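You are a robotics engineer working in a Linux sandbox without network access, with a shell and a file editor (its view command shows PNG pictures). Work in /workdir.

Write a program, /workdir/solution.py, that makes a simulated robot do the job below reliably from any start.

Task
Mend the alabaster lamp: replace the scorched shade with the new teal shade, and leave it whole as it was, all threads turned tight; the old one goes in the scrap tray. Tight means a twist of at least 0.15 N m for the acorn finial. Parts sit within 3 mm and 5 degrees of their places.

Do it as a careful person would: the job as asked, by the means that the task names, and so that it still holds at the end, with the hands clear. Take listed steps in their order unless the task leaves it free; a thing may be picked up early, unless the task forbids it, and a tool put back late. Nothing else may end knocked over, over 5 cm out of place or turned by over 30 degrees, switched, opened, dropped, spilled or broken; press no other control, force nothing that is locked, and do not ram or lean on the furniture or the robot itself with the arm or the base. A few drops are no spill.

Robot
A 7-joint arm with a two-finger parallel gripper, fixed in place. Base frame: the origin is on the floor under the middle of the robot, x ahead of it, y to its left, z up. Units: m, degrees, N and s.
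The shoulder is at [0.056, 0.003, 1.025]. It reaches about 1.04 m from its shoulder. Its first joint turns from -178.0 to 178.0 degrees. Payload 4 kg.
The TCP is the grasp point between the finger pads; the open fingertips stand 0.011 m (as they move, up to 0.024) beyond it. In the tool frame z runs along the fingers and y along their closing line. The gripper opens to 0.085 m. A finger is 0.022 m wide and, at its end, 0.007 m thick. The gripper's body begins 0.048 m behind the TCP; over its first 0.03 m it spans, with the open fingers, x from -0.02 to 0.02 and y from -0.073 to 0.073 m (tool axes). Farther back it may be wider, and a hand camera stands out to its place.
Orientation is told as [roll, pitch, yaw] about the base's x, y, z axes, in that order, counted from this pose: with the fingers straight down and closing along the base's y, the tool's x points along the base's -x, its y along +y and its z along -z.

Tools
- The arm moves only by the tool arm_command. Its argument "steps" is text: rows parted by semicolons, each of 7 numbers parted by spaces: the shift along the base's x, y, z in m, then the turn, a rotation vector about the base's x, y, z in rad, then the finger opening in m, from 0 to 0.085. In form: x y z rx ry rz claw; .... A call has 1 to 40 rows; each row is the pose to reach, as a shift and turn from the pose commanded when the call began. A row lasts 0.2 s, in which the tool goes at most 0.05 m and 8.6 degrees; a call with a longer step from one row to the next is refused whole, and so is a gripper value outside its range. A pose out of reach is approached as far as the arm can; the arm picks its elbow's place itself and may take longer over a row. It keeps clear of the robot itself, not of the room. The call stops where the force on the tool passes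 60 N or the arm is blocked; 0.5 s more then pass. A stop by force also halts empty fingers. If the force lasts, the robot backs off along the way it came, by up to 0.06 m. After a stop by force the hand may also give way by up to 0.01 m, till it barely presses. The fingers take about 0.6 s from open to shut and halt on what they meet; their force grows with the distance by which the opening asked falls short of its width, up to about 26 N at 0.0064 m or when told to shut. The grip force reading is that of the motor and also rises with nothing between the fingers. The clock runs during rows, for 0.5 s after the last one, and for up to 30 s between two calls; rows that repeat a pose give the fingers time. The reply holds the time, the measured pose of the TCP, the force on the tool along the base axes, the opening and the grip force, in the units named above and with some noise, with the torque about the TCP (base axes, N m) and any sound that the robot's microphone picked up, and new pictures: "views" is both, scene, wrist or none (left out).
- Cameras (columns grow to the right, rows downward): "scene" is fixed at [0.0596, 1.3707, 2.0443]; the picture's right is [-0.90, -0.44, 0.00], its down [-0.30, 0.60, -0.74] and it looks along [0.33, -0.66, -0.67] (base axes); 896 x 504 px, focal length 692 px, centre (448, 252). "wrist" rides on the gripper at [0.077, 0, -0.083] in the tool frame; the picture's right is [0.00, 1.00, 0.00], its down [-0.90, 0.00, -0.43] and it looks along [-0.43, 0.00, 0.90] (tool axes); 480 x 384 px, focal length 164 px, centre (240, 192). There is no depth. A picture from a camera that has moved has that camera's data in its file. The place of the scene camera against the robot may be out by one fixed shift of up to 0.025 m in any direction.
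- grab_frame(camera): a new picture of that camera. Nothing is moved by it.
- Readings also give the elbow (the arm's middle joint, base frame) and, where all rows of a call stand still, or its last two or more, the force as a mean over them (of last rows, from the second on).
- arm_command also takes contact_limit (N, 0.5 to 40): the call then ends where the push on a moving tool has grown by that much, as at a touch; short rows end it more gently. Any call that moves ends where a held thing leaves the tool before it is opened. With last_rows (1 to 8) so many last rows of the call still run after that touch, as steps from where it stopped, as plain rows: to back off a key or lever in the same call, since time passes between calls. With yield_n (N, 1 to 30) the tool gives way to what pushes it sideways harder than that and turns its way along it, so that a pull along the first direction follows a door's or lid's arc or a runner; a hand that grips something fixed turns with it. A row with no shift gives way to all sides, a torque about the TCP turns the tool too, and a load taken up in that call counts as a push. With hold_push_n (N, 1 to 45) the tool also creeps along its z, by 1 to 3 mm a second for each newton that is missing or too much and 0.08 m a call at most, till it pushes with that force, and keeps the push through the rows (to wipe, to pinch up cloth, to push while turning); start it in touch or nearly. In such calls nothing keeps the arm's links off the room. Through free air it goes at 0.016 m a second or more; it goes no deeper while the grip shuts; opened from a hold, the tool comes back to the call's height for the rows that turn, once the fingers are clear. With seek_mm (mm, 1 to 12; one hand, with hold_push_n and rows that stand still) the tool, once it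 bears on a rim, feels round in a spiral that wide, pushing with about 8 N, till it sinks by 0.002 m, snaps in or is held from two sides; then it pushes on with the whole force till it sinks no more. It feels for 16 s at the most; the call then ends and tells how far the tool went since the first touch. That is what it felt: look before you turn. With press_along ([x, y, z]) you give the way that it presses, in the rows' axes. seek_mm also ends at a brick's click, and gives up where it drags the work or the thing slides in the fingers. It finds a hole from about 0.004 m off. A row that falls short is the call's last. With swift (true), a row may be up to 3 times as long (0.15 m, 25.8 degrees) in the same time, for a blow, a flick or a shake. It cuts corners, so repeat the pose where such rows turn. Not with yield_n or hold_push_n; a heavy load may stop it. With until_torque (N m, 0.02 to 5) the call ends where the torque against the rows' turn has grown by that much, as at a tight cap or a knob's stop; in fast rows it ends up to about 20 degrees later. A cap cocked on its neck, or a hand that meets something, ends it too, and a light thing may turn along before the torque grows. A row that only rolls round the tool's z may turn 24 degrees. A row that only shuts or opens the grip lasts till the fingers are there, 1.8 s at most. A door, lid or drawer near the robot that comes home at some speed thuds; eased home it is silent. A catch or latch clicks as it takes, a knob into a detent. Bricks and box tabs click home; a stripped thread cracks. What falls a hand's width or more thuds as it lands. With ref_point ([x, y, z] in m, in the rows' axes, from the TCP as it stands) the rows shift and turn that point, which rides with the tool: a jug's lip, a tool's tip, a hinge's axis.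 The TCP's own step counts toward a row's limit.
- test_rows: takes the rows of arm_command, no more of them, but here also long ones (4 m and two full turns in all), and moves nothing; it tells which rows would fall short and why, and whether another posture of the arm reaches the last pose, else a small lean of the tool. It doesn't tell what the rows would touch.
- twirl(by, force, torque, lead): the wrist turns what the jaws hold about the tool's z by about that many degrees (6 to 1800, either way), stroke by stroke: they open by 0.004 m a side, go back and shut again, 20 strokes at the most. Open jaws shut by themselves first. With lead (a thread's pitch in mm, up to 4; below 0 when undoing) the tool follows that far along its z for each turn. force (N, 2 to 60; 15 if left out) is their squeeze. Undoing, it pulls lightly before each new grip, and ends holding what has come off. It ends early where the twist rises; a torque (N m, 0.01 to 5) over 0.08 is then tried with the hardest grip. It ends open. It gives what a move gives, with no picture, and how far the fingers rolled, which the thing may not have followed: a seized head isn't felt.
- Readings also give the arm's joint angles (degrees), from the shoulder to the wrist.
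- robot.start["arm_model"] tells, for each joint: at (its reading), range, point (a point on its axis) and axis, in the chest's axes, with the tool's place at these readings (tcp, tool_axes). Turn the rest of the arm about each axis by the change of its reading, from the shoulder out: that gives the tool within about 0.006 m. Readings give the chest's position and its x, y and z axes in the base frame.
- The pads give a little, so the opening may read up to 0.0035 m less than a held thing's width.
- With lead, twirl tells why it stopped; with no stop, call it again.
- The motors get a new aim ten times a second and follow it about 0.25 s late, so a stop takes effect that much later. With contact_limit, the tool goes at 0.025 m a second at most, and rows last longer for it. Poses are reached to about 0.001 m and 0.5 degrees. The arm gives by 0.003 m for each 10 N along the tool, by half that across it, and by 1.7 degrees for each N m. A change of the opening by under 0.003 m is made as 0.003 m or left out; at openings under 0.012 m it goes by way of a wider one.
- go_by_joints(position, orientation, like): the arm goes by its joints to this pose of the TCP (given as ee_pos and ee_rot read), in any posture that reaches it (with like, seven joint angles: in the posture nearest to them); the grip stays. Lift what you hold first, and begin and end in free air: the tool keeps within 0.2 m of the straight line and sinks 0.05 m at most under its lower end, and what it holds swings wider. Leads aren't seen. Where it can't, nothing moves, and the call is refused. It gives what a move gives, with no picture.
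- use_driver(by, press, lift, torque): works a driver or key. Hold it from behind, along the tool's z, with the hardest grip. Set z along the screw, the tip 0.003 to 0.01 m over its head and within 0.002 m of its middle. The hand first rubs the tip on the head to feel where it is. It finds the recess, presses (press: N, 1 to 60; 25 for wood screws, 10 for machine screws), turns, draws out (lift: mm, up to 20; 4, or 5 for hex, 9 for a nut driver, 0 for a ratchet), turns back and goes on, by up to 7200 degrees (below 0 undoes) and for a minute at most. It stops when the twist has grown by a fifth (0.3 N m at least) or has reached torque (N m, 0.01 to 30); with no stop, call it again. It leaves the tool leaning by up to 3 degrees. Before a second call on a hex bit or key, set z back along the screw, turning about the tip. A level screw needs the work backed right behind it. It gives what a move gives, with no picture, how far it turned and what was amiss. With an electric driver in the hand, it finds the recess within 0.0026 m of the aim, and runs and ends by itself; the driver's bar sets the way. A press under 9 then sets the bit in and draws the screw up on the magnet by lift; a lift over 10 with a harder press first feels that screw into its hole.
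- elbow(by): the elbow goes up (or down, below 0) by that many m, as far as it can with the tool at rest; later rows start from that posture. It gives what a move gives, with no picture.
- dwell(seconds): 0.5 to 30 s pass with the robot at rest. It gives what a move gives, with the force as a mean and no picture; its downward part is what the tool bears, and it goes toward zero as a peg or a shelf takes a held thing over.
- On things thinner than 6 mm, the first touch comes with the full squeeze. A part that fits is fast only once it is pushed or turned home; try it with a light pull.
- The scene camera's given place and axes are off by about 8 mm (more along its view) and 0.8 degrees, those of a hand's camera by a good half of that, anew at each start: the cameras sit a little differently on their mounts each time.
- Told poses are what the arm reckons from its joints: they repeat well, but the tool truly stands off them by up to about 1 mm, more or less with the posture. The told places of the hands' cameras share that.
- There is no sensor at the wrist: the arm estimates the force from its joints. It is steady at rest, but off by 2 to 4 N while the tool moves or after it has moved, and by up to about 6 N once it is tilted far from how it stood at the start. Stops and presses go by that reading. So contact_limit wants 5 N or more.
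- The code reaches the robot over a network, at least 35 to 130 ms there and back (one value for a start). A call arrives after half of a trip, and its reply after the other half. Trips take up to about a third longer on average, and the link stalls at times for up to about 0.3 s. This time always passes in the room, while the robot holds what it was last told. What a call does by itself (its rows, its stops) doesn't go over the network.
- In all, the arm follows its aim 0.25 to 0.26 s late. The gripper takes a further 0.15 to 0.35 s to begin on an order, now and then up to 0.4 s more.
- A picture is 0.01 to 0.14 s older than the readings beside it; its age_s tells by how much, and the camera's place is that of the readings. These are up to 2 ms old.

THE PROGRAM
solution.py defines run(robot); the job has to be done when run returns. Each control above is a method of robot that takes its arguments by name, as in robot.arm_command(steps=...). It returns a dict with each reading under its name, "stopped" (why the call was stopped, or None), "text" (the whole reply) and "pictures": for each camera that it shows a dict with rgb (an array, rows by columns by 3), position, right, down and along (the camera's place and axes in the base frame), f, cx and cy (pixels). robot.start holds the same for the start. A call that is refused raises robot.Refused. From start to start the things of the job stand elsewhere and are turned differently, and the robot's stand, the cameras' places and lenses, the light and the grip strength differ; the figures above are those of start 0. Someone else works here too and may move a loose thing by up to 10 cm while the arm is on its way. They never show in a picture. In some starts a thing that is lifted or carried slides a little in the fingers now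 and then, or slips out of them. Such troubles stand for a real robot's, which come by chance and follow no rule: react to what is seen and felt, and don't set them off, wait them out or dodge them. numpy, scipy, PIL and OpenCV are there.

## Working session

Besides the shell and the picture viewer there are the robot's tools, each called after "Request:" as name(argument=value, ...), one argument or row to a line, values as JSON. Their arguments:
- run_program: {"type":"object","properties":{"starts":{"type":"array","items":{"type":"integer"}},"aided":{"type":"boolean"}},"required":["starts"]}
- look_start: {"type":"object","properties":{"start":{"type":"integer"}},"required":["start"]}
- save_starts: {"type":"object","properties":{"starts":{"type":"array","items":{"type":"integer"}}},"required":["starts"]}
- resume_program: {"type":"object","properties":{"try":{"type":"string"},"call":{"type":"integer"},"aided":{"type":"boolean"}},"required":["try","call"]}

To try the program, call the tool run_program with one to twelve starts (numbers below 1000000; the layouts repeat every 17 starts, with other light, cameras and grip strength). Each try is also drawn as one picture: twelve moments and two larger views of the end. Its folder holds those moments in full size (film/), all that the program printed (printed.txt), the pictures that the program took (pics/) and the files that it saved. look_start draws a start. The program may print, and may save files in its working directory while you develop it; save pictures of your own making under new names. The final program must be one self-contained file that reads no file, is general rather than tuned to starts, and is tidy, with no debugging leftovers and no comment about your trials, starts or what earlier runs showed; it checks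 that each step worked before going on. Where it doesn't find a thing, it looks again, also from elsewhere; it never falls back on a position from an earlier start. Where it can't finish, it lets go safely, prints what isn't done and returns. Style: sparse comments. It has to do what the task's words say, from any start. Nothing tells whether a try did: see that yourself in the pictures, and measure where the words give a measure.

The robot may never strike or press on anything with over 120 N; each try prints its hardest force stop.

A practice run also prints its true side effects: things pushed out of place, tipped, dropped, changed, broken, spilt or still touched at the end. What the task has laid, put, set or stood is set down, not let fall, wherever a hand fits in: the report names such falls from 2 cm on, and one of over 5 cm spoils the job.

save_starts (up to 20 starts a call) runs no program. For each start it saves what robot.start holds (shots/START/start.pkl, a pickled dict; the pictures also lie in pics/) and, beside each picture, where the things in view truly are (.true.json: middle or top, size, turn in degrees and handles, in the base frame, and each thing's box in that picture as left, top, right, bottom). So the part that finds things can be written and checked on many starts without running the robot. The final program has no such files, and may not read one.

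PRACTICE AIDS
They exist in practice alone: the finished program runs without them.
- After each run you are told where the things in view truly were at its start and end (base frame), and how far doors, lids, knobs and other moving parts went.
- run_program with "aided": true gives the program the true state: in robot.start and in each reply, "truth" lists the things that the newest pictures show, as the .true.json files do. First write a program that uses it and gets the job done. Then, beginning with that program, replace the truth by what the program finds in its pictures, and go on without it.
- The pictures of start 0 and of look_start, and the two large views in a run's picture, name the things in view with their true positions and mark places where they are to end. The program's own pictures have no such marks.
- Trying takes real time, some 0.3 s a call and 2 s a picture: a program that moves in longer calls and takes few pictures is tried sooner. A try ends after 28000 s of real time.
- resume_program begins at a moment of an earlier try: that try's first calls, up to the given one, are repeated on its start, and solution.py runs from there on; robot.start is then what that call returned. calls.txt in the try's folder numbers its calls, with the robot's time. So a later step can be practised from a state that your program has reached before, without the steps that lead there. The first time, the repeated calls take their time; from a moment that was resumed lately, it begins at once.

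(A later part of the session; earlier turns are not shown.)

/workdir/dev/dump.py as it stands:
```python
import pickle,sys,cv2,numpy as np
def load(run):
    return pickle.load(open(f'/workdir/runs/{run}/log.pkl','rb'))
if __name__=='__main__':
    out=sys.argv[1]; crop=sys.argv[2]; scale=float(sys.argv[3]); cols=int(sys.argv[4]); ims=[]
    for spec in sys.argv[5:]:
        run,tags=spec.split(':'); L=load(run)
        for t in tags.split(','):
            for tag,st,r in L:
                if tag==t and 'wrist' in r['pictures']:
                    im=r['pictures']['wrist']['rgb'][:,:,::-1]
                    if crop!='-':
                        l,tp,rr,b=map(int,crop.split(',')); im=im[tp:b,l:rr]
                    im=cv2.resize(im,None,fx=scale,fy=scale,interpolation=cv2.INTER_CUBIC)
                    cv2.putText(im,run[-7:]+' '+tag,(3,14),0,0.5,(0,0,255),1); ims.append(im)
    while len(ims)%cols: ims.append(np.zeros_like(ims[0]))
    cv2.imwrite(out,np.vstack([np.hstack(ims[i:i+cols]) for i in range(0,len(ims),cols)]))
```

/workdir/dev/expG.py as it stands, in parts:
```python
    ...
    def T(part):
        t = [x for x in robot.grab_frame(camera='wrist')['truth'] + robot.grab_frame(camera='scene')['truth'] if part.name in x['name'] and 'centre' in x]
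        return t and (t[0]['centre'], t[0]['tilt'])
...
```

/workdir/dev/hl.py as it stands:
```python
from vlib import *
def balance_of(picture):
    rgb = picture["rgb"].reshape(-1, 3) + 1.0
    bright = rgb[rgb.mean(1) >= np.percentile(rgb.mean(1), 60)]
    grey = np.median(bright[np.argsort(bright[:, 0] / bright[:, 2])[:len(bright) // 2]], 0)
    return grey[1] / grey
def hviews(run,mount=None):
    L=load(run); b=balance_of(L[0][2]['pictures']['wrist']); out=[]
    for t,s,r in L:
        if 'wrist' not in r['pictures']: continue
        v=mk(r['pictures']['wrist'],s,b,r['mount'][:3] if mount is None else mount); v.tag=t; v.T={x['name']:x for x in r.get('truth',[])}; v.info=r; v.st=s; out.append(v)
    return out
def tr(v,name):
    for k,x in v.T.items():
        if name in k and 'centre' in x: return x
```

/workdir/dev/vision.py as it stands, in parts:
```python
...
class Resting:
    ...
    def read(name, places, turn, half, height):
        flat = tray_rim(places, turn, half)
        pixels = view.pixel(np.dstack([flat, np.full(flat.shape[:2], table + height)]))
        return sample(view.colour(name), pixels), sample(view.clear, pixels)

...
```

```bash
cd /workdir/dev; cat vision.py
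```

```text
def ramp(x, low, high):
    return np.clip((x - low) / (high - low), 0.0, 1.0).astype(np.float32)


def sample(image, pixels):
    flat = pixels.reshape(-1, 2).astype(np.float32)
    count = len(flat)
    flat = np.vstack([flat, np.zeros((-count % 1024, 2), np.float32)]).reshape(-1, 1024, 2)
    values = cv2.remap(image, flat, None, cv2.INTER_LINEAR, borderMode=cv2.BORDER_REPLICATE)
    return values.reshape(-1, *image.shape[2:])[:count].reshape(pixels.shape[:-1] + image.shape[2:])


def grid(centre, reach, step):
    line = np.arange(-np.ceil(reach / step), np.ceil(reach / step) + 1) * step
    return np.stack(np.meshgrid(line, line, indexing="ij"), -1).reshape(-1, 2) + np.asarray(centre)[:2]


class View:
    """A white-balanced picture of the hand's camera. A ray is told by its run per unit of fall."""

    def __init__(self, picture, arm, balance, mount):
        self.rgb = (picture["rgb"] * balance).astype(np.float32)
        self.f, self.centre = picture["f"], np.array([picture["cx"], picture["cy"]]) - 0.5
        self.axes = np.array([picture[k] for k in ("right", "down", "along")])
        self.eye = picture["position"] + mount @ self.axes
        self.maps = {}
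        self.clear = np.pad(np.ones(np.array(self.rgb.shape[:2]) - 4, np.float32), 2)
        self.hide_gripper(arm)

    def project(self, rays):
        local = rays @ self.axes.T
        return self.f * local[..., :2] / np.maximum(local[..., 2:], 1e-6) + self.centre

    def pixel(self, points):
        return self.project(points - self.eye)

    def rays(self, pixels):
        flat = (pixels - self.centre) / self.f
        return flat @ self.axes[:2] + self.axes[2]

    def colour(self, name):
        """How well each pixel fits that colour, 0 to 1."""
        if not self.maps:
            r, g, b = np.moveaxis(np.log(cv2.GaussianBlur(self.rgb, (0, 0), 0.6) + 6), 2, 0)
            grey = ramp(np.maximum(abs(r - b), abs(r - g)), 0.2, 0.1)
            level = np.percentile(g[(grey > 0.5)], 75)
            self.maps = {
                "light": g - level,
                "redness": r - b,
                "bare": grey * ramp(g - level, -0.75, -0.5),
                "warm": ramp(r - b, 0.12, 0.3),
                "teal": ramp(g - r, 0.1, 0.3),
                "brass": ramp(r - b, 0.5, 0.85) * ramp(r - g, 0.5, 0.38),
                "copper": ramp(r - b, 0.4, 0.7) * ramp(r - g, 0.32, 0.42),
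            }
            self.maps["metal"] = ramp(r - b, 0.3, 0.8)
            self.maps["white"] = 3 * np.clip(self.maps["light"], -1, 1) - self.maps["warm"]
            self.maps["solid"] = 1 - self.maps["bare"]
            self.maps["cool"] = 1 - self.maps["warm"]
            self.maps["dark"] = -np.clip(self.maps["light"], -2, 1)
        return self.maps[name]

    def hide(self, points, clear=0.0):
        """Leaves out of all searches what these points span, or takes it in again."""
        depth = (points - self.eye) @ self.axes[2]
        if np.sum(depth > 0.005) > 2:
            pixels = np.clip(self.pixel(points[depth > 0.005]), -5000, 5000)
            cv2.fillConvexPoly(self.clear, cv2.convexHull(np.round(pixels).astype(np.int32)), clear)

    def hide_round(self, rings, foot, margin=0.002, clear=0.0):
        ways = heading(np.arange(0, 360, 15)).T
        self.hide(np.array([foot + at((r + margin) * way, z) for r, z in rings for way in ways]), clear)

    def hide_gripper(self, arm):
        inner, tip = arm.width / 2 - 0.0005, tip_length(arm.width)
        solids = [[(x, y, -0.08) for x in (-0.04, 0.036) for y in (-0.09, 0.09)]
                  + [(x, y, -0.04) for x in (-0.03, 0.021) for y in (-0.09, 0.09)]]
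        for section in ([(inner, tip), (inner + 0.011, tip), (inner, -0.04), (inner + 0.034, -0.04)],
                        [(inner, tip - 0.03), (inner + 0.036, tip - 0.03), (inner - 0.005, -0.05), (0.09, -0.05)]):
            solids += [[(x, side * y, z) for x in (-0.0115, 0.0115) for y, z in section] for side in (-1, 1)]
        for corners in solids:
            self.hide(arm.position + np.array(corners) @ (arm.turn.as_matrix() @ FLIP).T)


def support(eye, rings, ways):
    """For a round thing seen from eye (in its own frame): the outline's rays in each of these directions."""
    fall = np.maximum(eye[..., None, 2] - rings[:, 1], 1e-3)
    centres = -eye[..., None, :2] / fall[..., None]
    radii = rings[:, 0] / fall
    reach = centres @ ways.T + radii[..., None]
    ring = np.argmax(reach, -2)
    rays = np.take_along_axis(centres, ring[..., None], -2) + np.take_along_axis(radii, ring, -1)[..., None] * ways
    return np.concatenate([rays, -np.ones(rays.shape[:-1] + (1,))], -1)


def tilt_matrix(pose):
    return Rotation.from_rotvec([pose[3], pose[4], 0.0]).as_matrix()


class Edge:
    """The outline of coaxial rings (radius, height), with a colour inside that differs from the outside."""

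    def __init__(self, rings, colour, count=36):
        self.rings, self.colour = np.array(rings, float), colour
        self.ways = heading(np.arange(count) * 360.0 / count).T

    def trace(self, view, feet, tilt=np.eye(3)):
        """Pixels on the outline, and unit steps outward."""
        rays = support((view.eye - feet) @ tilt, self.rings, self.ways)
        pixels = view.project(rays @ tilt.T)
        out = view.project((rays + 1e-3 * np.c_[self.ways, np.zeros(len(self.ways))]) @ tilt.T) - pixels
        scale = np.linalg.norm(out, axis=-1, keepdims=True) + 1e-9
        return pixels, out / scale, scale[..., 0] * 1e3

    def contrast(self, view, feet, slack):
        pixels, out, scale = self.trace(view, feet)
        size = scale * self.rings[:, 0].max() / (view.eye[2] - feet[:, 2:] - self.rings[0, 1])
        depth = np.minimum(2.5 if self.colour in ("brass", "copper", "metal") else 1.5, 0.7 * size)
        inner, outer = pixels - depth[..., None] * out, pixels + (1.5 + slack) * out
        seen = sample(view.clear, inner) * sample(view.clear, outer)
        colour = view.colour(self.colour)
        step = np.clip(sample(colour, inner) - sample(colour, outer), -0.5, 1.0)
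        return (seen * step).sum(-1) / np.maximum(seen.sum(-1), 0.35 * len(self.ways))

    def measure(self, view, pose, window):
        """The nearest matching edges in the picture: pixels, directions, weights."""
        pixels, out, scale = self.trace(view, pose[:3], tilt_matrix(pose))
        offsets = np.arange(-window - 0.75, window + 0.76, 0.25)
        places = pixels[:, None] + offsets[:, None] * out[:, None]
        values = sample(view.rgb, places) @ CHANNELS[self.colour]
        steps = values[:, :-6] - values[:, 6:]
        best = np.argmax(steps * np.exp(-0.3 * (offsets[3:-3] / window) ** 2), 1)
        rows, middle = np.arange(len(best)), np.clip(best, 2, steps.shape[1] - 3)
        before, peak, after = (steps[rows, middle + k] for k in (-2, 0, 2))
        shift = np.clip(0.25 * (before - after) / np.minimum(before - 2 * peak + after, -1e-6), -0.5, 0.5)
        found = pixels + (offsets[middle + 3] + shift)[:, None] * out
        good = (best == middle) & (peak > 5) & (sample(view.clear, places).min(1) > 0.5)
        return found[good], self.ways[good], (scale * np.sqrt(np.clip(peak, 0, 40) / 40))[good]

    def misfit(self, view, pose, marks):
        pixels, ways, weights = marks
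        tilt = tilt_matrix(pose)
        rays = view.rays(pixels) @ tilt
        model = support((view.eye - pose[:3]) @ tilt, self.rings, ways)
        return weights * ((rays[:, :2] / -rays[:, 2:] - model[:, :2]) * ways).sum(1)


class Wall:
    """The colour of a shade's wall where it faces the camera; from straight above it tells nothing."""

    def __init__(self, colour):
        self.colour = colour
        ways = heading(np.arange(0, 360, 15)).T
        self.points, self.normals = np.c_[0.07 * ways, np.full(len(ways), 0.043)], np.c_[0.96 * ways, np.full(len(ways), 0.28)]

    def contrast(self, view, feet, slack):
        points = feet[:, None] + self.points
        sight = (view.eye - points) / np.linalg.norm(view.eye - points, axis=-1, keepdims=True)
        pixels = view.pixel(points)
        seen = sample(view.clear, pixels) * ramp((sight * self.normals).sum(-1), 0.2, 0.35)
        return ((seen * sample(view.colour(self.colour), pixels)).sum(-1) + 0.6) / (seen.sum(-1) + 1)


CHANNELS = {name: np.array(weights, np.float32) for name, weights in {
    "white": (0.0, 0.5, 0.5), "dark": (-0.33, -0.33, -0.33), "warm": (1.0, 0.0, -1.2), "cool": (-1.0, 0.0, 1.2),
    "solid": (-0.33, -0.33, -0.33), "brass": (0.7, 0.0, -1.0), "copper": (0.7, 0.0, -1.0), "metal": (0.7, 0.0, -1.0)}.items()}


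def refine(view, edges, pose, free=(0, 1), windows=(3.0, 1.5)):
    """Fits the free parts of a pose (foot x y z, tilt about x y); gives it with the share of outline that agrees."""
    pose, free = np.r_[pose, np.zeros(5 - len(pose))], list(free)
    begin = pose.copy()
    for window in windows:
        marks = [edge.measure(view, pose, window) for edge in edges]

        def misfit(values):
            pose[free] = values
            return np.concatenate([edge.misfit(view, pose, m) for edge, m in zip(edges, marks)] + [(pose - begin)[free] * 20])

        fit = least_squares(misfit, pose[free], loss="cauchy", f_scale=0.3, x_scale=np.array([1, 1, 1, 15, 15])[free] * 1e-3)
        agree = np.sum(abs(misfit(fit.x)[:-len(free)]) < 0.5)
    return pose, agree / sum(len(edge.ways) for edge in edges)


def search(view, edges, centre, reach, allowed=None):
    """The foot near centre at which these outlines show best, and the contrast of each there."""
    step = 1.5 * (view.eye[2] - centre[2]) / view.f
    for last in (False, True):
        places = grid(centre, reach, step)
        feet = np.c_[places, np.full(len(places), centre[2])]
        feet = feet[allowed(places)] if allowed else feet
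        if not len(feet):
            return centre, np.zeros(len(edges))
        scores = np.hstack([[edge.contrast(view, chunk, 0.0 if last else 0.7) for edge in edges]
                            for chunk in np.array_split(feet, len(feet) // 4000 + 1)])
        best = np.argmax(np.sqrt(np.maximum(scores, 0)).sum(0))
        centre, reach, step = feet[best], step, step / 3
    return centre, scores[:, best]


def calibrate(views, feet, height):
    """From where one thing of known height shows as the hand turns: the camera's shift, the thing's place, the misfit."""
    table = np.vstack([np.c_[-view.axes.T, np.eye(3)[:, :2]] for view in views])
    seen = np.ravel(np.array(feet) - height * UP)
    x = np.linalg.lstsq(table, seen, rcond=None)[0]
    return x[:3], x[3:], np.abs(table @ x - seen).max()


def spoke_heading(view, pose):
    """The heading of one of a shade's three spokes, and how clearly they show."""
    angles = np.arange(0.0, 360.0, 1.0)
    along, across = heading(angles).T[:, None], heading(angles + 90).T[:, None]
    radii = np.arange(0.016, 0.047, 0.002)[:, None]
    values, seen = [], 1.0
    for side in (0.0, -0.005, 0.005):
        flat = radii * along + side * across
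        pixels = view.pixel(pose[:3] + np.dstack([flat, np.full(flat.shape[:2], SPOKE_HEIGHT)]) @ tilt_matrix(pose).T)
        values.append(sample(view.rgb, pixels) @ CHANNELS["brass"])
        seen = seen * sample(view.clear, pixels)
    ridge = np.clip(values[0] - np.maximum(values[1], values[2]), 0, 60) * seen
    scores = ridge.reshape(3, 120, -1).sum((0, 2)) / np.maximum(seen.reshape(3, 120, -1).sum((0, 2)), 16)
    near = np.arange(-4, 5) + np.argmax(scores)
    return np.average(near, weights=scores[near % 120] ** 2 + 1e-9), scores.max()


def patches(view, colour):
    """The area of each patch of that colour below the camera, and the ray through its middle."""
    _, _, stats, middles = cv2.connectedComponentsWithStats((view.colour(colour) * view.clear > 0.6).astype(np.uint8))
    return [(area, ray) for area, ray in zip(stats[1:, cv2.CC_STAT_AREA], view.rays(middles[1:])) if ray[2] < -0.5]


class Resting:
    """The ways in which a small round thing comes to rest; its middle is the point of its axis to grip at."""

    def __init__(self, rings, middle, tilts, colour):
        self.colour, self.ways = colour, heading(np.arange(0, 360, 15)).T
        body = np.array([at(r * way, z - middle) for r, z in rings for way in self.ways])
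        turns = [Rotation.from_euler("yz", [tilt, turn], degrees=True) for tilt in tilts for turn in range(0, 360 if tilt else 1, 10)]
        self.axes = np.array([turn.apply(UP) for turn in turns])
        self.shapes = np.array([turn.apply(body) for turn in turns])

    def match(self, view, place):
        """For each way: its misfit with the patch that shows over place, and where its middle then is. Or None."""
        fall = view.eye[2] - place[2] - 0.01
        ground = grid(place, 0.04, 0.0005)
        side = int(np.sqrt(len(ground)))
        pixels = view.pixel(np.c_[ground, np.full(len(ground), place[2] + 0.01)])
        redness = sample(view.colour("redness"), pixels)
        inside = (redness > np.percentile(redness, 65) + 0.2).astype(np.uint8).reshape(side, side)
        labels = cv2.connectedComponents(inside)[1].ravel()
        votes = np.bincount(labels, sample(view.colour(self.colour), pixels) * (labels > 0))
        patch = labels == np.argmax(votes)
        if votes.max() < 300 or sample(view.clear, pixels[patch]).min() < 0.5:
            return None
        middles = place - self.shapes[..., 2].min(1)[:, None] * UP
        rays = middles[:, None] + self.shapes - view.eye
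        model = (fall * rays[..., :2] / -rays[..., 2:] @ self.ways.T).max(1)
        gaps = ((ground[patch] - view.eye[:2]) @ self.ways.T).max(0) - model
        shifts = 2 * gaps @ self.ways / len(self.ways)
        gaps -= shifts @ self.ways.T
        gaps -= np.clip(gaps.mean(1, keepdims=True), -0.0005, 0.0015)
        return np.sqrt((gaps ** 2).mean(1)), middles + np.c_[shifts, np.zeros(len(shifts))]


def find_lamp(view):
    """The foot of the diffuser disc: a white plate on a beige shade, with metal in its middle."""
    best, found = 0.45, None
    for area, ray in patches(view, "metal"):
        if not 15 < area < 1500:
            continue
        for fall in np.geomspace(0.2, 0.6, 20):
            foot, scores = search(view, LAMP_TOP, view.eye + ray * fall / -ray[2] - 0.025 * UP, 0.008)
            if scores.min() > best:
                best, found = scores.min(), foot
    return None if found is None else refine(view, [PLATE], found, free=(0, 1, 2))[0][:3]


def tray_rim(centre, turn, half=TRAY_HALF):
    side = np.c_[np.linspace(-half, half, 10)[:-1] + half / 9, np.full(9, half)]
    corners = [np.array([heading(turn + k), heading(turn + k + 90)]) for k in (0, 90, 180, 270)]
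    return np.asarray(centre)[..., None, :2] + np.vstack([side @ corner for corner in corners])


def find_tray(view, table, centre, reach):
    """The middle and turn of a dark-rimmed grey square on the bare table, or None."""
    def read(name, places, turn, half, height):
        flat = tray_rim(places, turn, half)
        pixels = view.pixel(np.dstack([flat, np.full(flat.shape[:2], table + height)]))
        return sample(view.colour(name), pixels), sample(view.clear, pixels)

    turns, step = np.arange(0.0, 90.0, 10.0), 0.012
    for _ in range(3):
        places, scores = grid(centre, reach, step), []
        for turn in turns:
            (rim, seen), (outside, also) = read("light", places, turn, TRAY_HALF, 0.027), read("light", places, turn, 0.145, 0.015)
            grey = read("cool", places, turn, TRAY_HALF, 0.027)[0] * read("bare", places, turn, 0.145, 0.015)[0]
            scores.append((np.clip(outside - rim, -0.2, 0.6) * grey * seen * also).sum(1) / np.maximum((seen * also).sum(1), 18))
        turn, place = np.unravel_index(np.argmax(scores), (len(turns), len(places)))
        centre, turn = places[place], turns[turn]
        turns, reach, step = turn + np.arange(-2, 3) * (turns[1] - turns[0]) / 3, step, step / 3
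    return (centre, turn) if np.max(scores) > 0.25 else None
```

```bash
cd /workdir/dev; cat ../runs/029_start0/exp.txt | cut -c1-220; cat ../runs/029_start0/printed.txt | tail -12 | cut -c1-200; cat > t24.py <<'E'
from hl import *
import sys
V=hviews(sys.argv[1])
last=None
for i,v in enumerate(V):
    t=[x for k,x in v.T.items() if 'tray' in k]
    if t:
        c=t[0].get('centre') or t[0].get('top')
        s=(tuple(np.round(c[:2],3)),)
        if s!=last: print(i,v.st['time'],v.tag,c,t[0].get('turn') or t[0].get('yaw')); last=s
E
cat vlib.py | head -30; python3 t24.py 029_start0
```

```text
 finial tray ([0.59, -0.131, 0.755], 127) from lamp 0.331 -> ([0.513, -0.363, 0.755], 0) ok 277 s
 finial disc ([0.656, 0.211, 0.947], 3) from lamp 0.037 -> ([0.591, -0.378, 0.755], 0) ok 92 s
 finial near ([0.62, 0.037, 0.753], 86) from lamp 0.161 -> ([0.472, 0.554, 0.755], 0) ok 266 s
 finial far ([0.845, 0.105, 0.755], 0) from lamp 0.243 -> ([0.845, 0.105, 0.755], 0) ok 53 s
rosette far ([0.893, 0.125, 0.756], 90) from lamp 0.282 -> ([0.521, -0.37, 0.745], 0) ok 260 s
rosette open ([0.635, 0.012, 0.756], 90) from lamp 0.187 -> ([0.519, -0.349, 0.745], 180) ok 252 s
Trying again: the acorn finial left the fingers.
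Trying again: the copper rosette left the fingers.
Trying again: the fingers missed the copper rosette.
import sys,pickle; sys.path.insert(0,'/workdir/dev')
exec(open('/workdir/dev/motion.py').read()); exec(open('/workdir/dev/vision.py').read()); exec(open('/workdir/dev/parts.py').read())
from dump import load
class FakeArm:
    def __init__(s,st): s.position=np.array(st['ee_pos']); s.turn=Rotation.from_euler('xyz',st['ee_rot'],degrees=True); s.width=st['grip_width']
def bal(rgb):
    im=rgb[:200].reshape(-1,3).astype(float)+1; ch=np.log(im[:,[0,2]]/im[:,[1]]); ok=(np.abs(ch).max(1)<0.2)&(im.mean(1)>110)
    m=np.median(im[ok],0); return m[1]/m
def views(run,mount=np.zeros(3)):
    L=[(t,s,r) for t,s,r in load(run) if 'wrist' in r['pictures']]
    b=bal(L[0][2]['pictures']['wrist']['rgb'])
    return [(t,mk(r['pictures']['wrist'],s,b,mount),{x['name']:x for x in r.get('truth',[])}) for t,s,r in L]
def draw(v,items=(),crop=(160,110,320,290),scale=3,label='',mask=True):
    im=np.clip(v.rgb[:,:,::-1],0,255).astype(np.uint8).copy()
    l,t,r,b=crop; im=cv2.resize(im[t:b,l:r],None,fx=scale,fy=scale,interpolation=cv2.INTER_CUBIC)
    if mask:
        m=cv2.resize((v.clear<0.5).astype(np.uint8)[t:b,l:r],(im.shape[1],im.shape[0]),interpolation=0); cv2.drawContours(im,cv2.findContours(m,cv2.RETR_LIST,cv2.CHAIN_APPROX_NONE)[0],-1,(255,0,255),1)
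    for pts,col in items:
        for p in np.reshape(pts,(-1,2)):
            q=((p+0.5-[l,t])*scale-0.5); cv2.circle(im,(int(round(np.clip(q[0],-999,9999))),int(round(np.clip(q[1],-999,9999)))),1,col,-1)
    cv2.putText(im,label,(3,14),0,0.5,(0,0,255),1); return im
def mont(ims,cols,out='/tmp/a.png'):
    ims=list(ims)
    while len(ims)%cols: ims.append(np.zeros_like(ims[0]))
    cv2.imwrite(out,np.vstack([np.hstack(ims[i:i+cols]) for i in range(0,len(ims),cols)]))

def mk(pic,st,b,mount):
    a=FakeArm(st); v=View(pic,a,b,mount); v.tcp=a.position; v.tool=a.turn.as_matrix()@FLIP; return v
0 10.2 :survey>overviews [0.6, -0.12, 0.743] -90.0
12 391.7 :regain>stand_up>spot [0.601, -0.12, 0.743] -90.0
89 1501.8 : [0.6, -0.126, 0.755] -90.0
96 1605.8 :regain [0.6, -0.125, 0.755] -90.0
101 1703.7 :regain>stand_up>spot [0.414, -0.435, 0.755] -128.0
```

```bash
cd /workdir/dev; awk '/pic 96 /,/pic 102 /' ../runs/029_start0/trace.txt | cut -c1-190; awk '/pic 84 /,/pic 89 /' ../runs/029_start0/trace.txt | cut -c1-190
```

```text
  pic 96 fetch>pick
    find_lying: copper rosette [519.9, -370.2, 740.1] tilt [0. 0.] err[-1.1, -0.2] tilt0
1468 :fetch>pick  [0.52, -0.3705, 0.8908] [-0.3, -0.4, 141.2] w0.0461 F[-1.2, -0.6, 1.2]   
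1471 :fetch>pick>feel  [0.5197, -0.37, 0.8145] [-0.3, -0.5, 141.2] w0.0461 F[-1.4, -0.6, 0.7]   
  pic 97 fetch>pick
    find_lying: copper rosette [520.3, -370.0, 740.1] tilt [0. 0.] err[-0.7, 0.0] tilt0
1476 :fetch>pick>feel  [0.5203, -0.3701, 0.765] [-0.3, -0.5, 141.2] w0.0461 F[-1.4, -1.1, 2.1]   
  pic 98 fetch>pick
    find_lying: copper rosette [520.5, -370.3, 740.1] tilt [0. 0.] err[-0.5, -0.3] tilt0
1477 :fetch>pick>shut_on  [0.5202, -0.3702, 0.7649] [-0.3, -0.5, 141.2] w0.0333 F[-1.5, -1.3, 2.1]   
1479 :fetch  [0.5203, -0.3702, 0.7957] [-0.3, -0.4, 141.2] w0.0333 F[-1.0, -0.5, -0.8]   
1487 :  [0.6192, 0.0244, 0.8999] [-0.2, -0.3, -177.5] w0.0333 F[-2.3, -1.3, 1.2]   
1492 :feel  [0.6201, 0.0239, 0.7802] [-1.0, 71.7, -178.3] w0.0333 F[-2.3, 0.2, 0.8]   
1494 :let_go  [0.6199, 0.0241, 0.7802] [-1.0, 71.7, -178.2] w0.0461 F[-1.8, 0.9, 1.2]   
1495 :let_go  [0.5629, 0.0211, 0.7986] [-1.0, 71.7, -178.2] w0.0461 F[-2.9, 0.4, 0.8]   
1502 :  [0.5625, 0.0223, 1.0303] [-0.4, -0.7, -177.4] w0.0461 F[-0.7, 0.1, -0.5]   
1507 : dwell [0.5626, 0.0219, 1.0296] [-0.3, -0.5, -177.4] w0.0461 F[-0.9, -0.6, -0.2]   
  pic 99 
  pic 100 
1511 :regain  [0.5619, 0.0219, 1.2141] [-0.3, -0.4, -177.4] w0.0461 F[-2.1, -0.2, -0.6]   
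1529 :regain go_by_joints [0.4469, 0.1369, 1.2241] [0.1, 0.2, -160.5] w0.0461 F[-1.5, -1.0, 0.8]   
1532 :regain  [0.6206, 0.1986, 1.0305] [0.2, -0.3, -160.4] w0.0851 F[-1.6, -0.7, 0.8]   
  pic 101 regain
    sits: copper rosette False
1533 :regain>stand_up>spot  [0.6205, 0.1986, 1.0306] [0.2, -0.2, -160.4] w0.0851 F[-1.4, -0.6, 0.6]   
  pic 102 regain>stand_up>spot
  pic 84 regain>stand_up>spot>study
    study: copper rosette at [896.0, 120.6, 740.1] [893.5, 123.1, 756.8] axis [1. 0. 0.] truth [0.893, 0.125, 0.756] 90
    free_spot: copper rosette [-10.9, -578.3] yaw -215
1264 :regain>stand_up>take_fallen  [0.8728, 0.1204, 1.0255] [-5.3, 27.8, 177.2] w0.0464 F[-1.3, -0.4, 0.3]   
1273 :regain>stand_up>take_fallen>feel  [0.8734, 0.1198, 0.8287] [-4.6, 23.5, 177.5] w0.0464 F[-1.6, -0.7, 0.5]   
1274 :regain>stand_up>take_fallen>feel  [0.8733, 0.1201, 0.804] [-4.3, 23.0, 177.6] w0.0464 F[-1.0, -0.5, 2.6]   
1280 :regain>stand_up>take_fallen>feel  [0.8887, 0.1224, 0.7679] [-4.3, 23.0, 177.6] w0.0464 F[-2.2, -0.5, 1.2]   
1282 :regain>stand_up>take_fallen>shut_on  [0.8886, 0.1226, 0.7677] [-4.3, 23.0, 177.6] w0.0317 F[-2.2, -0.4, 1.3]   
1284 :regain>stand_up  [0.8887, 0.1221, 0.8071] [-4.3, 22.9, 177.6] w0.0317 F[-1.4, 0.1, -0.2]   
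1293 :regain>stand_up  [0.611, -0.3796, 1.0162] [-0.3, 0.8, 145.3] w0.0314 F[-1.6, -0.4, -0.6]   
1295 :regain>stand_up  [0.6103, -0.3793, 0.8687] [-0.2, -0.3, 145.3] w0.0 F[-0.3, -0.7, 0.7] stopped in row 8: the held thing left the tool; the commanded pose is  thud 
1302 :regain  [0.6202, 0.1989, 1.03] [-0.2, -0.5, -160.6] w0.0848 F[-1.1, -0.8, 0.3]   
  pic 85 regain
    sits: copper rosette False
1307 :regain>stand_up>spot  [0.6097, -0.3797, 1.0299] [-0.2, 1.5, 145.2] w0.0848 F[-1.0, -0.4, 0.2]   
  pic 86 regain>stand_up>spot
    find_lying: teal shade None
1310 :regain>stand_up>spot>study  [0.5751, -0.2912, 1.025] [-0.1, -0.4, 58.8] w0.0848 F[-0.9, -1.3, 1.6]   
1312 :regain>stand_up>spot>study elbow [0.5751, -0.2914, 1.0251] [-0.1, -0.4, 58.9] w0.0848 F[-0.7, -1.1, 1.3]   
1320 :regain>stand_up>spot>study>feel  [0.5753, -0.291, 0.8246] [0.0, -0.4, 58.9] w0.0848 F[-1.7, -0.7, 2.0]   
1321 :regain>stand_up>spot>study>feel  [0.5757, -0.2909, 0.8098] [-0.1, -0.4, 58.9] w0.0848 F[-2.5, -0.7, 1.7]   
  pic 87 regain>stand_up>spot>study
1330 :regain>stand_up>spot>study  [0.6071, -0.2215, 1.0246] [0.1, -0.4, -110.6] w0.0848 F[-2.0, -1.2, 0.1]   
1331 :regain>stand_up>spot>study elbow [0.607, -0.221, 1.0251] [0.0, -0.3, -110.7] w0.0848 F[-1.3, -1.1, 0.4]   
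1339 :regain>stand_up>spot>study>feel  [0.6065, -0.2213, 0.8246] [-0.1, -0.4, -110.7] w0.0848 F[-2.2, -0.4, 1.2]   
1340 :regain>stand_up>spot>study>feel  [0.6069, -0.2212, 0.8098] [0.0, -0.4, -110.7] w0.0848 F[-1.7, -0.9, 1.8]   
  pic 88 regain>stand_up>spot>study
1345 :regain>stand_up>spot>study  [0.5618, -0.2376, 1.025] [0.0, -0.4, -30.9] w0.0848 F[-0.4, 0.2, 1.5]   
1346 :regain>stand_up>spot>study elbow [0.562, -0.2375, 1.025] [0.0, -0.4, -31.0] w0.0848 F[-0.6, 0.0, 2.2]   
1355 :regain>stand_up>spot>study>feel  [0.5619, -0.2373, 0.8244] [0.0, -0.3, -31.0] w0.0848 F[-0.6, -1.7, 1.3]   
1356 :regain>stand_up>spot>study>feel  [0.5622, -0.2374, 0.8103] [0.0, -0.4, -31.0] w0.0848 F[-1.9, -1.6, 0.4]   
  pic 89 regain>stand_up>spot>study
```

```bash
cd /workdir/dev; awk '$1+0>=1560 && $1+0<=1710 || (f && /^ /) {print; f=($1+0<=1710)} ' ../runs/029_start0/trace.txt | awk 'BEGIN{on=0} /^15[6-9]|^16|^170/{on=1} /^171/{on=0} on' | sed 's/regain>stand_up//' | cut -c1-170 | head -70
```

```text
1560 :>spot>study elbow [0.6281, 0.0583, 1.0253] [-0.1, -0.4, -84.4] w0.0851 F[-1.6, -0.6, 0.3]   
1560 :>spot>study>feel  [0.628, 0.0583, 1.025] [-0.1, -0.4, -84.4] w0.0851 F[-1.5, -0.6, 0.3]   
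  pic 105 >spot>study
1564 :>spot>study  [0.5995, 0.0129, 1.0252] [-0.2, -0.2, -4.0] w0.0851 F[-0.1, -0.7, 0.2]   
1565 :>spot>study elbow [0.5996, 0.0131, 1.0253] [-0.2, -0.3, -4.1] w0.0851 F[-1.9, -1.2, 0.7]   
1574 :>spot>study>feel  [0.5992, 0.0133, 0.8298] [-0.2, -0.2, -4.0] w0.0851 F[-1.5, -0.7, 1.9]   
1575 :>spot>study>feel  [0.5999, 0.0131, 0.8101] [-0.2, -0.2, -4.1] w0.0851 F[-2.7, -0.7, 1.7]   
  pic 106 >spot>study
    study: copper rosette at [632.9, 8.6, 740.1] [635.3, 10.2, 756.8] axis [1. 0. 0.] truth [0.635, 0.012, 0.756] 90
    free_spot: copper rosette [-100.9, -588.3] yaw -220
1583 :>take_fallen  [0.6349, 0.0101, 1.0249] [0.0, -0.2, -178.9] w0.0461 F[-1.8, -0.3, 1.4]   
1592 :>take_fallen>feel  [0.6356, 0.0107, 0.8275] [0.0, -0.2, -178.8] w0.0461 F[-1.3, -1.4, 2.0]   
1594 :>take_fallen>feel  [0.6348, 0.0097, 0.803] [0.0, -0.2, -178.8] w0.0461 F[-1.8, -1.0, 1.3]   
1596 :>take_fallen>feel  [0.6353, 0.0101, 0.7917] [0.1, -0.2, -178.8] w0.0461 F[-1.5, -0.7, 1.0] stopped in row 12: the force on the tool changed by as much as was ask  
1598 :>take_fallen>shut_on  [0.6368, 0.0099, 0.7954] [0.0, 0.0, -179.1] w0.0 F[-0.4, -1.2, 6.8]   
1600 :>take_fallen>shut_on  [0.6368, 0.01, 0.7951] [0.0, 0.0, -179.0] w0.0467 F[-0.6, -0.6, 0.9]   
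1602 :>take_fallen  [0.6356, 0.0101, 0.8401] [0.0, -0.2, -179.0] w0.0467 F[-1.8, -1.1, -0.8]   
1606 :regain  [0.621, 0.1983, 1.0314] [-0.3, -0.2, -160.6] w0.0851 F[-1.4, -1.9, 0.8]   
  pic 107 regain
    sits: copper rosette False
1608 :>spot  [0.6352, 0.0094, 1.0301] [-0.4, -0.2, -179.1] w0.0851 F[-1.6, -0.3, 0.8]   
  pic 108 >spot
    find_lying: teal shade None
1613 :>spot>study  [0.631, -0.0282, 1.0247] [-0.3, -0.1, 85.9] w0.0851 F[-1.3, -0.8, 1.1]   
1614 :>spot>study elbow [0.6311, -0.0283, 1.0248] [-0.3, -0.1, 85.9] w0.0851 F[-1.0, -0.7, 1.0]   
1623 :>spot>study>feel  [0.6307, -0.028, 0.8248] [-0.2, -0.1, 85.9] w0.0851 F[-1.1, -1.1, 1.7]   
1624 :>spot>study>feel  [0.63, -0.0282, 0.809] [-0.2, -0.1, 85.9] w0.0851 F[-1.2, -0.2, 2.5]   
  pic 109 >spot>study
1632 :>spot>study  [0.6287, 0.0583, 1.0252] [0.0, -0.4, -84.4] w0.0851 F[-2.1, -1.1, 1.6]   
1633 :>spot>study>feel  [0.6287, 0.0583, 1.0252] [0.0, -0.4, -84.5] w0.0851 F[-2.2, -1.2, 1.7]   
  pic 110 >spot>study
1636 :>spot>study  [0.5964, 0.0116, 1.0253] [-0.1, -0.3, -4.0] w0.0851 F[-1.5, -0.8, 0.5]   
1637 :>spot>study elbow [0.5965, 0.0115, 1.0249] [-0.1, -0.3, -4.0] w0.0851 F[-1.6, -1.0, 0.1]   
1646 :>spot>study>feel  [0.596, 0.011, 0.8287] [-0.1, -0.2, -4.0] w0.0851 F[-1.8, -0.1, 2.4]   
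1647 :>spot>study>feel  [0.5962, 0.0112, 0.8093] [-0.1, -0.2, -4.0] w0.0851 F[-1.9, -1.2, 2.2]   
  pic 111 >spot>study
    study: copper rosette at [633.3, 8.4, 740.1] [634.6, 9.1, 756.8] axis [1. 0. 0.] truth [0.635, 0.011, 0.756] 90
    free_spot: copper rosette [-110.9, -548.3] yaw -218
1655 :>take_fallen  [0.6347, 0.0091, 1.0244] [-0.1, -0.3, -178.9] w0.0464 F[-1.8, -1.3, 0.4]   
1664 :>take_fallen>feel  [0.6345, 0.0088, 0.8272] [-0.1, -0.3, -178.8] w0.0464 F[-2.5, -1.3, 1.8]   
1665 :>take_fallen>feel  [0.634, 0.0087, 0.8028] [-0.1, -0.3, -178.8] w0.0464 F[-1.3, -0.3, 1.8]   
1671 :>take_fallen>feel  [0.635, 0.0093, 0.7655] [0.0, -0.2, -178.9] w0.0464 F[-3.8, -0.9, 5.6]   
1677 :>take_fallen>shut_on  [0.6361, 0.0083, 0.7675] [0.1, 0.2, -179.2] w0.0346 F[-1.8, -2.4, 7.6]   
1679 :  [0.6344, 0.0089, 0.8026] [-0.7, 0.2, -179.0] w0.0346 F[-0.3, -0.5, -3.1]   
1687 :  [0.5102, -0.3503, 0.8392] [-0.8, -0.1, 142.0] w0.0346 F[-2.1, -1.1, -1.9]   
1688 : elbow [0.5103, -0.3503, 0.8392] [-0.8, -0.1, 142.0] w0.0346 F[-1.3, -0.8, -2.2]   
1691 :  [0.5099, -0.3492, 0.8001] [-1.8, 61.3, 140.9] w0.0352 F[-2.1, -0.9, 0.2]   
1696 :>feel  [0.5107, -0.3498, 0.7775] [-1.3, 60.4, 141.4] w0.0352 F[-1.6, -1.3, 3.4] stopped in row 19: the force on the tool changed by as much as was ask  
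1697 :>let_go  [0.5103, -0.3496, 0.7783] [0.0, 61.7, 142.4] w0.0464 F[-2.4, -1.0, 1.4]   
1699 :>let_go  [0.4682, -0.3178, 0.8067] [0.0, 61.7, 142.4] w0.0464 F[-2.0, -0.6, 0.9]   
1702 :  [0.4683, -0.3172, 0.9109] [-0.1, -0.1, 142.3] w0.0464 F[-1.6, -1.4, -0.6]   
1704 :>spot  [0.5098, -0.3495, 1.0299] [-0.1, -0.2, 142.3] w0.0851 F[-3.1, -0.3, 0.3]   
  pic 112 >spot
    find_lying: teal shade None
1708 :>spot>study  [0.4948, -0.3787, 1.025] [-0.1, -0.2, 47.6] w0.0851 F[-2.1, -1.2, 0.4]   
1709 :>spot>study elbow [0.4944, -0.3789, 1.0253] [-0.1, -0.2, 47.6] w0.0851 F[-2.0, -1.2, -0.1]   
  pic 113 >spot>study
  pic 114 >spot>study
  pic 115 >spot>study
    study: copper rosette at [519.1, -351.5, 740.1] [519.0, -352.5, 743.1] axis [0. 0. 1.] truth [0.519, -0.349, 0.745] 180
  pic 116 
  pic 117 
```

```bash
cd /workdir/dev; for f in motion vision parts job; do awk -v f=$f 'length>120{print f":"NR": "length}' $f.py; done | tr '\n' ' '; python3 - <<'E'
import ast,re
src=''.join(open(f'/workdir/dev/{f}.py').read() for f in ('motion','vision','parts','job'))
t=ast.parse(src)
names=set()
for n in ast.walk(t):
    if isinstance(n,(ast.FunctionDef,ast.ClassDef)): names.add(n.name)
    if isinstance(n,ast.Assign):
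        for x in ast.walk(n.targets[0]):
            if isinstance(x,ast.Name): names.add(x.id)
            if isinstance(x,ast.Attribute): names.add(x.attr)
print([n for n in names if len(re.findall(r'\b'+n+r'\b',src))<2])
E
```

```text
motion:187: 126 vision:156: 127 vision:168: 126 vision:180: 126 vision:182: 125 vision:204: 122 vision:240: 134 vision:297: 131 vision:299: 129 parts:17: 126 parts:24: 172 parts:25: 130 parts:29: 122 parts:40: 122 job:40: 139 job:45: 130 job:55: 135 job:77: 124 job:79: 135 job:88: 139 job:112: 150 job:133: 129 job:135: 140 job:402: 140 job:420: 121 job:467: 129 job:485: 125 job:567: 135 []
```

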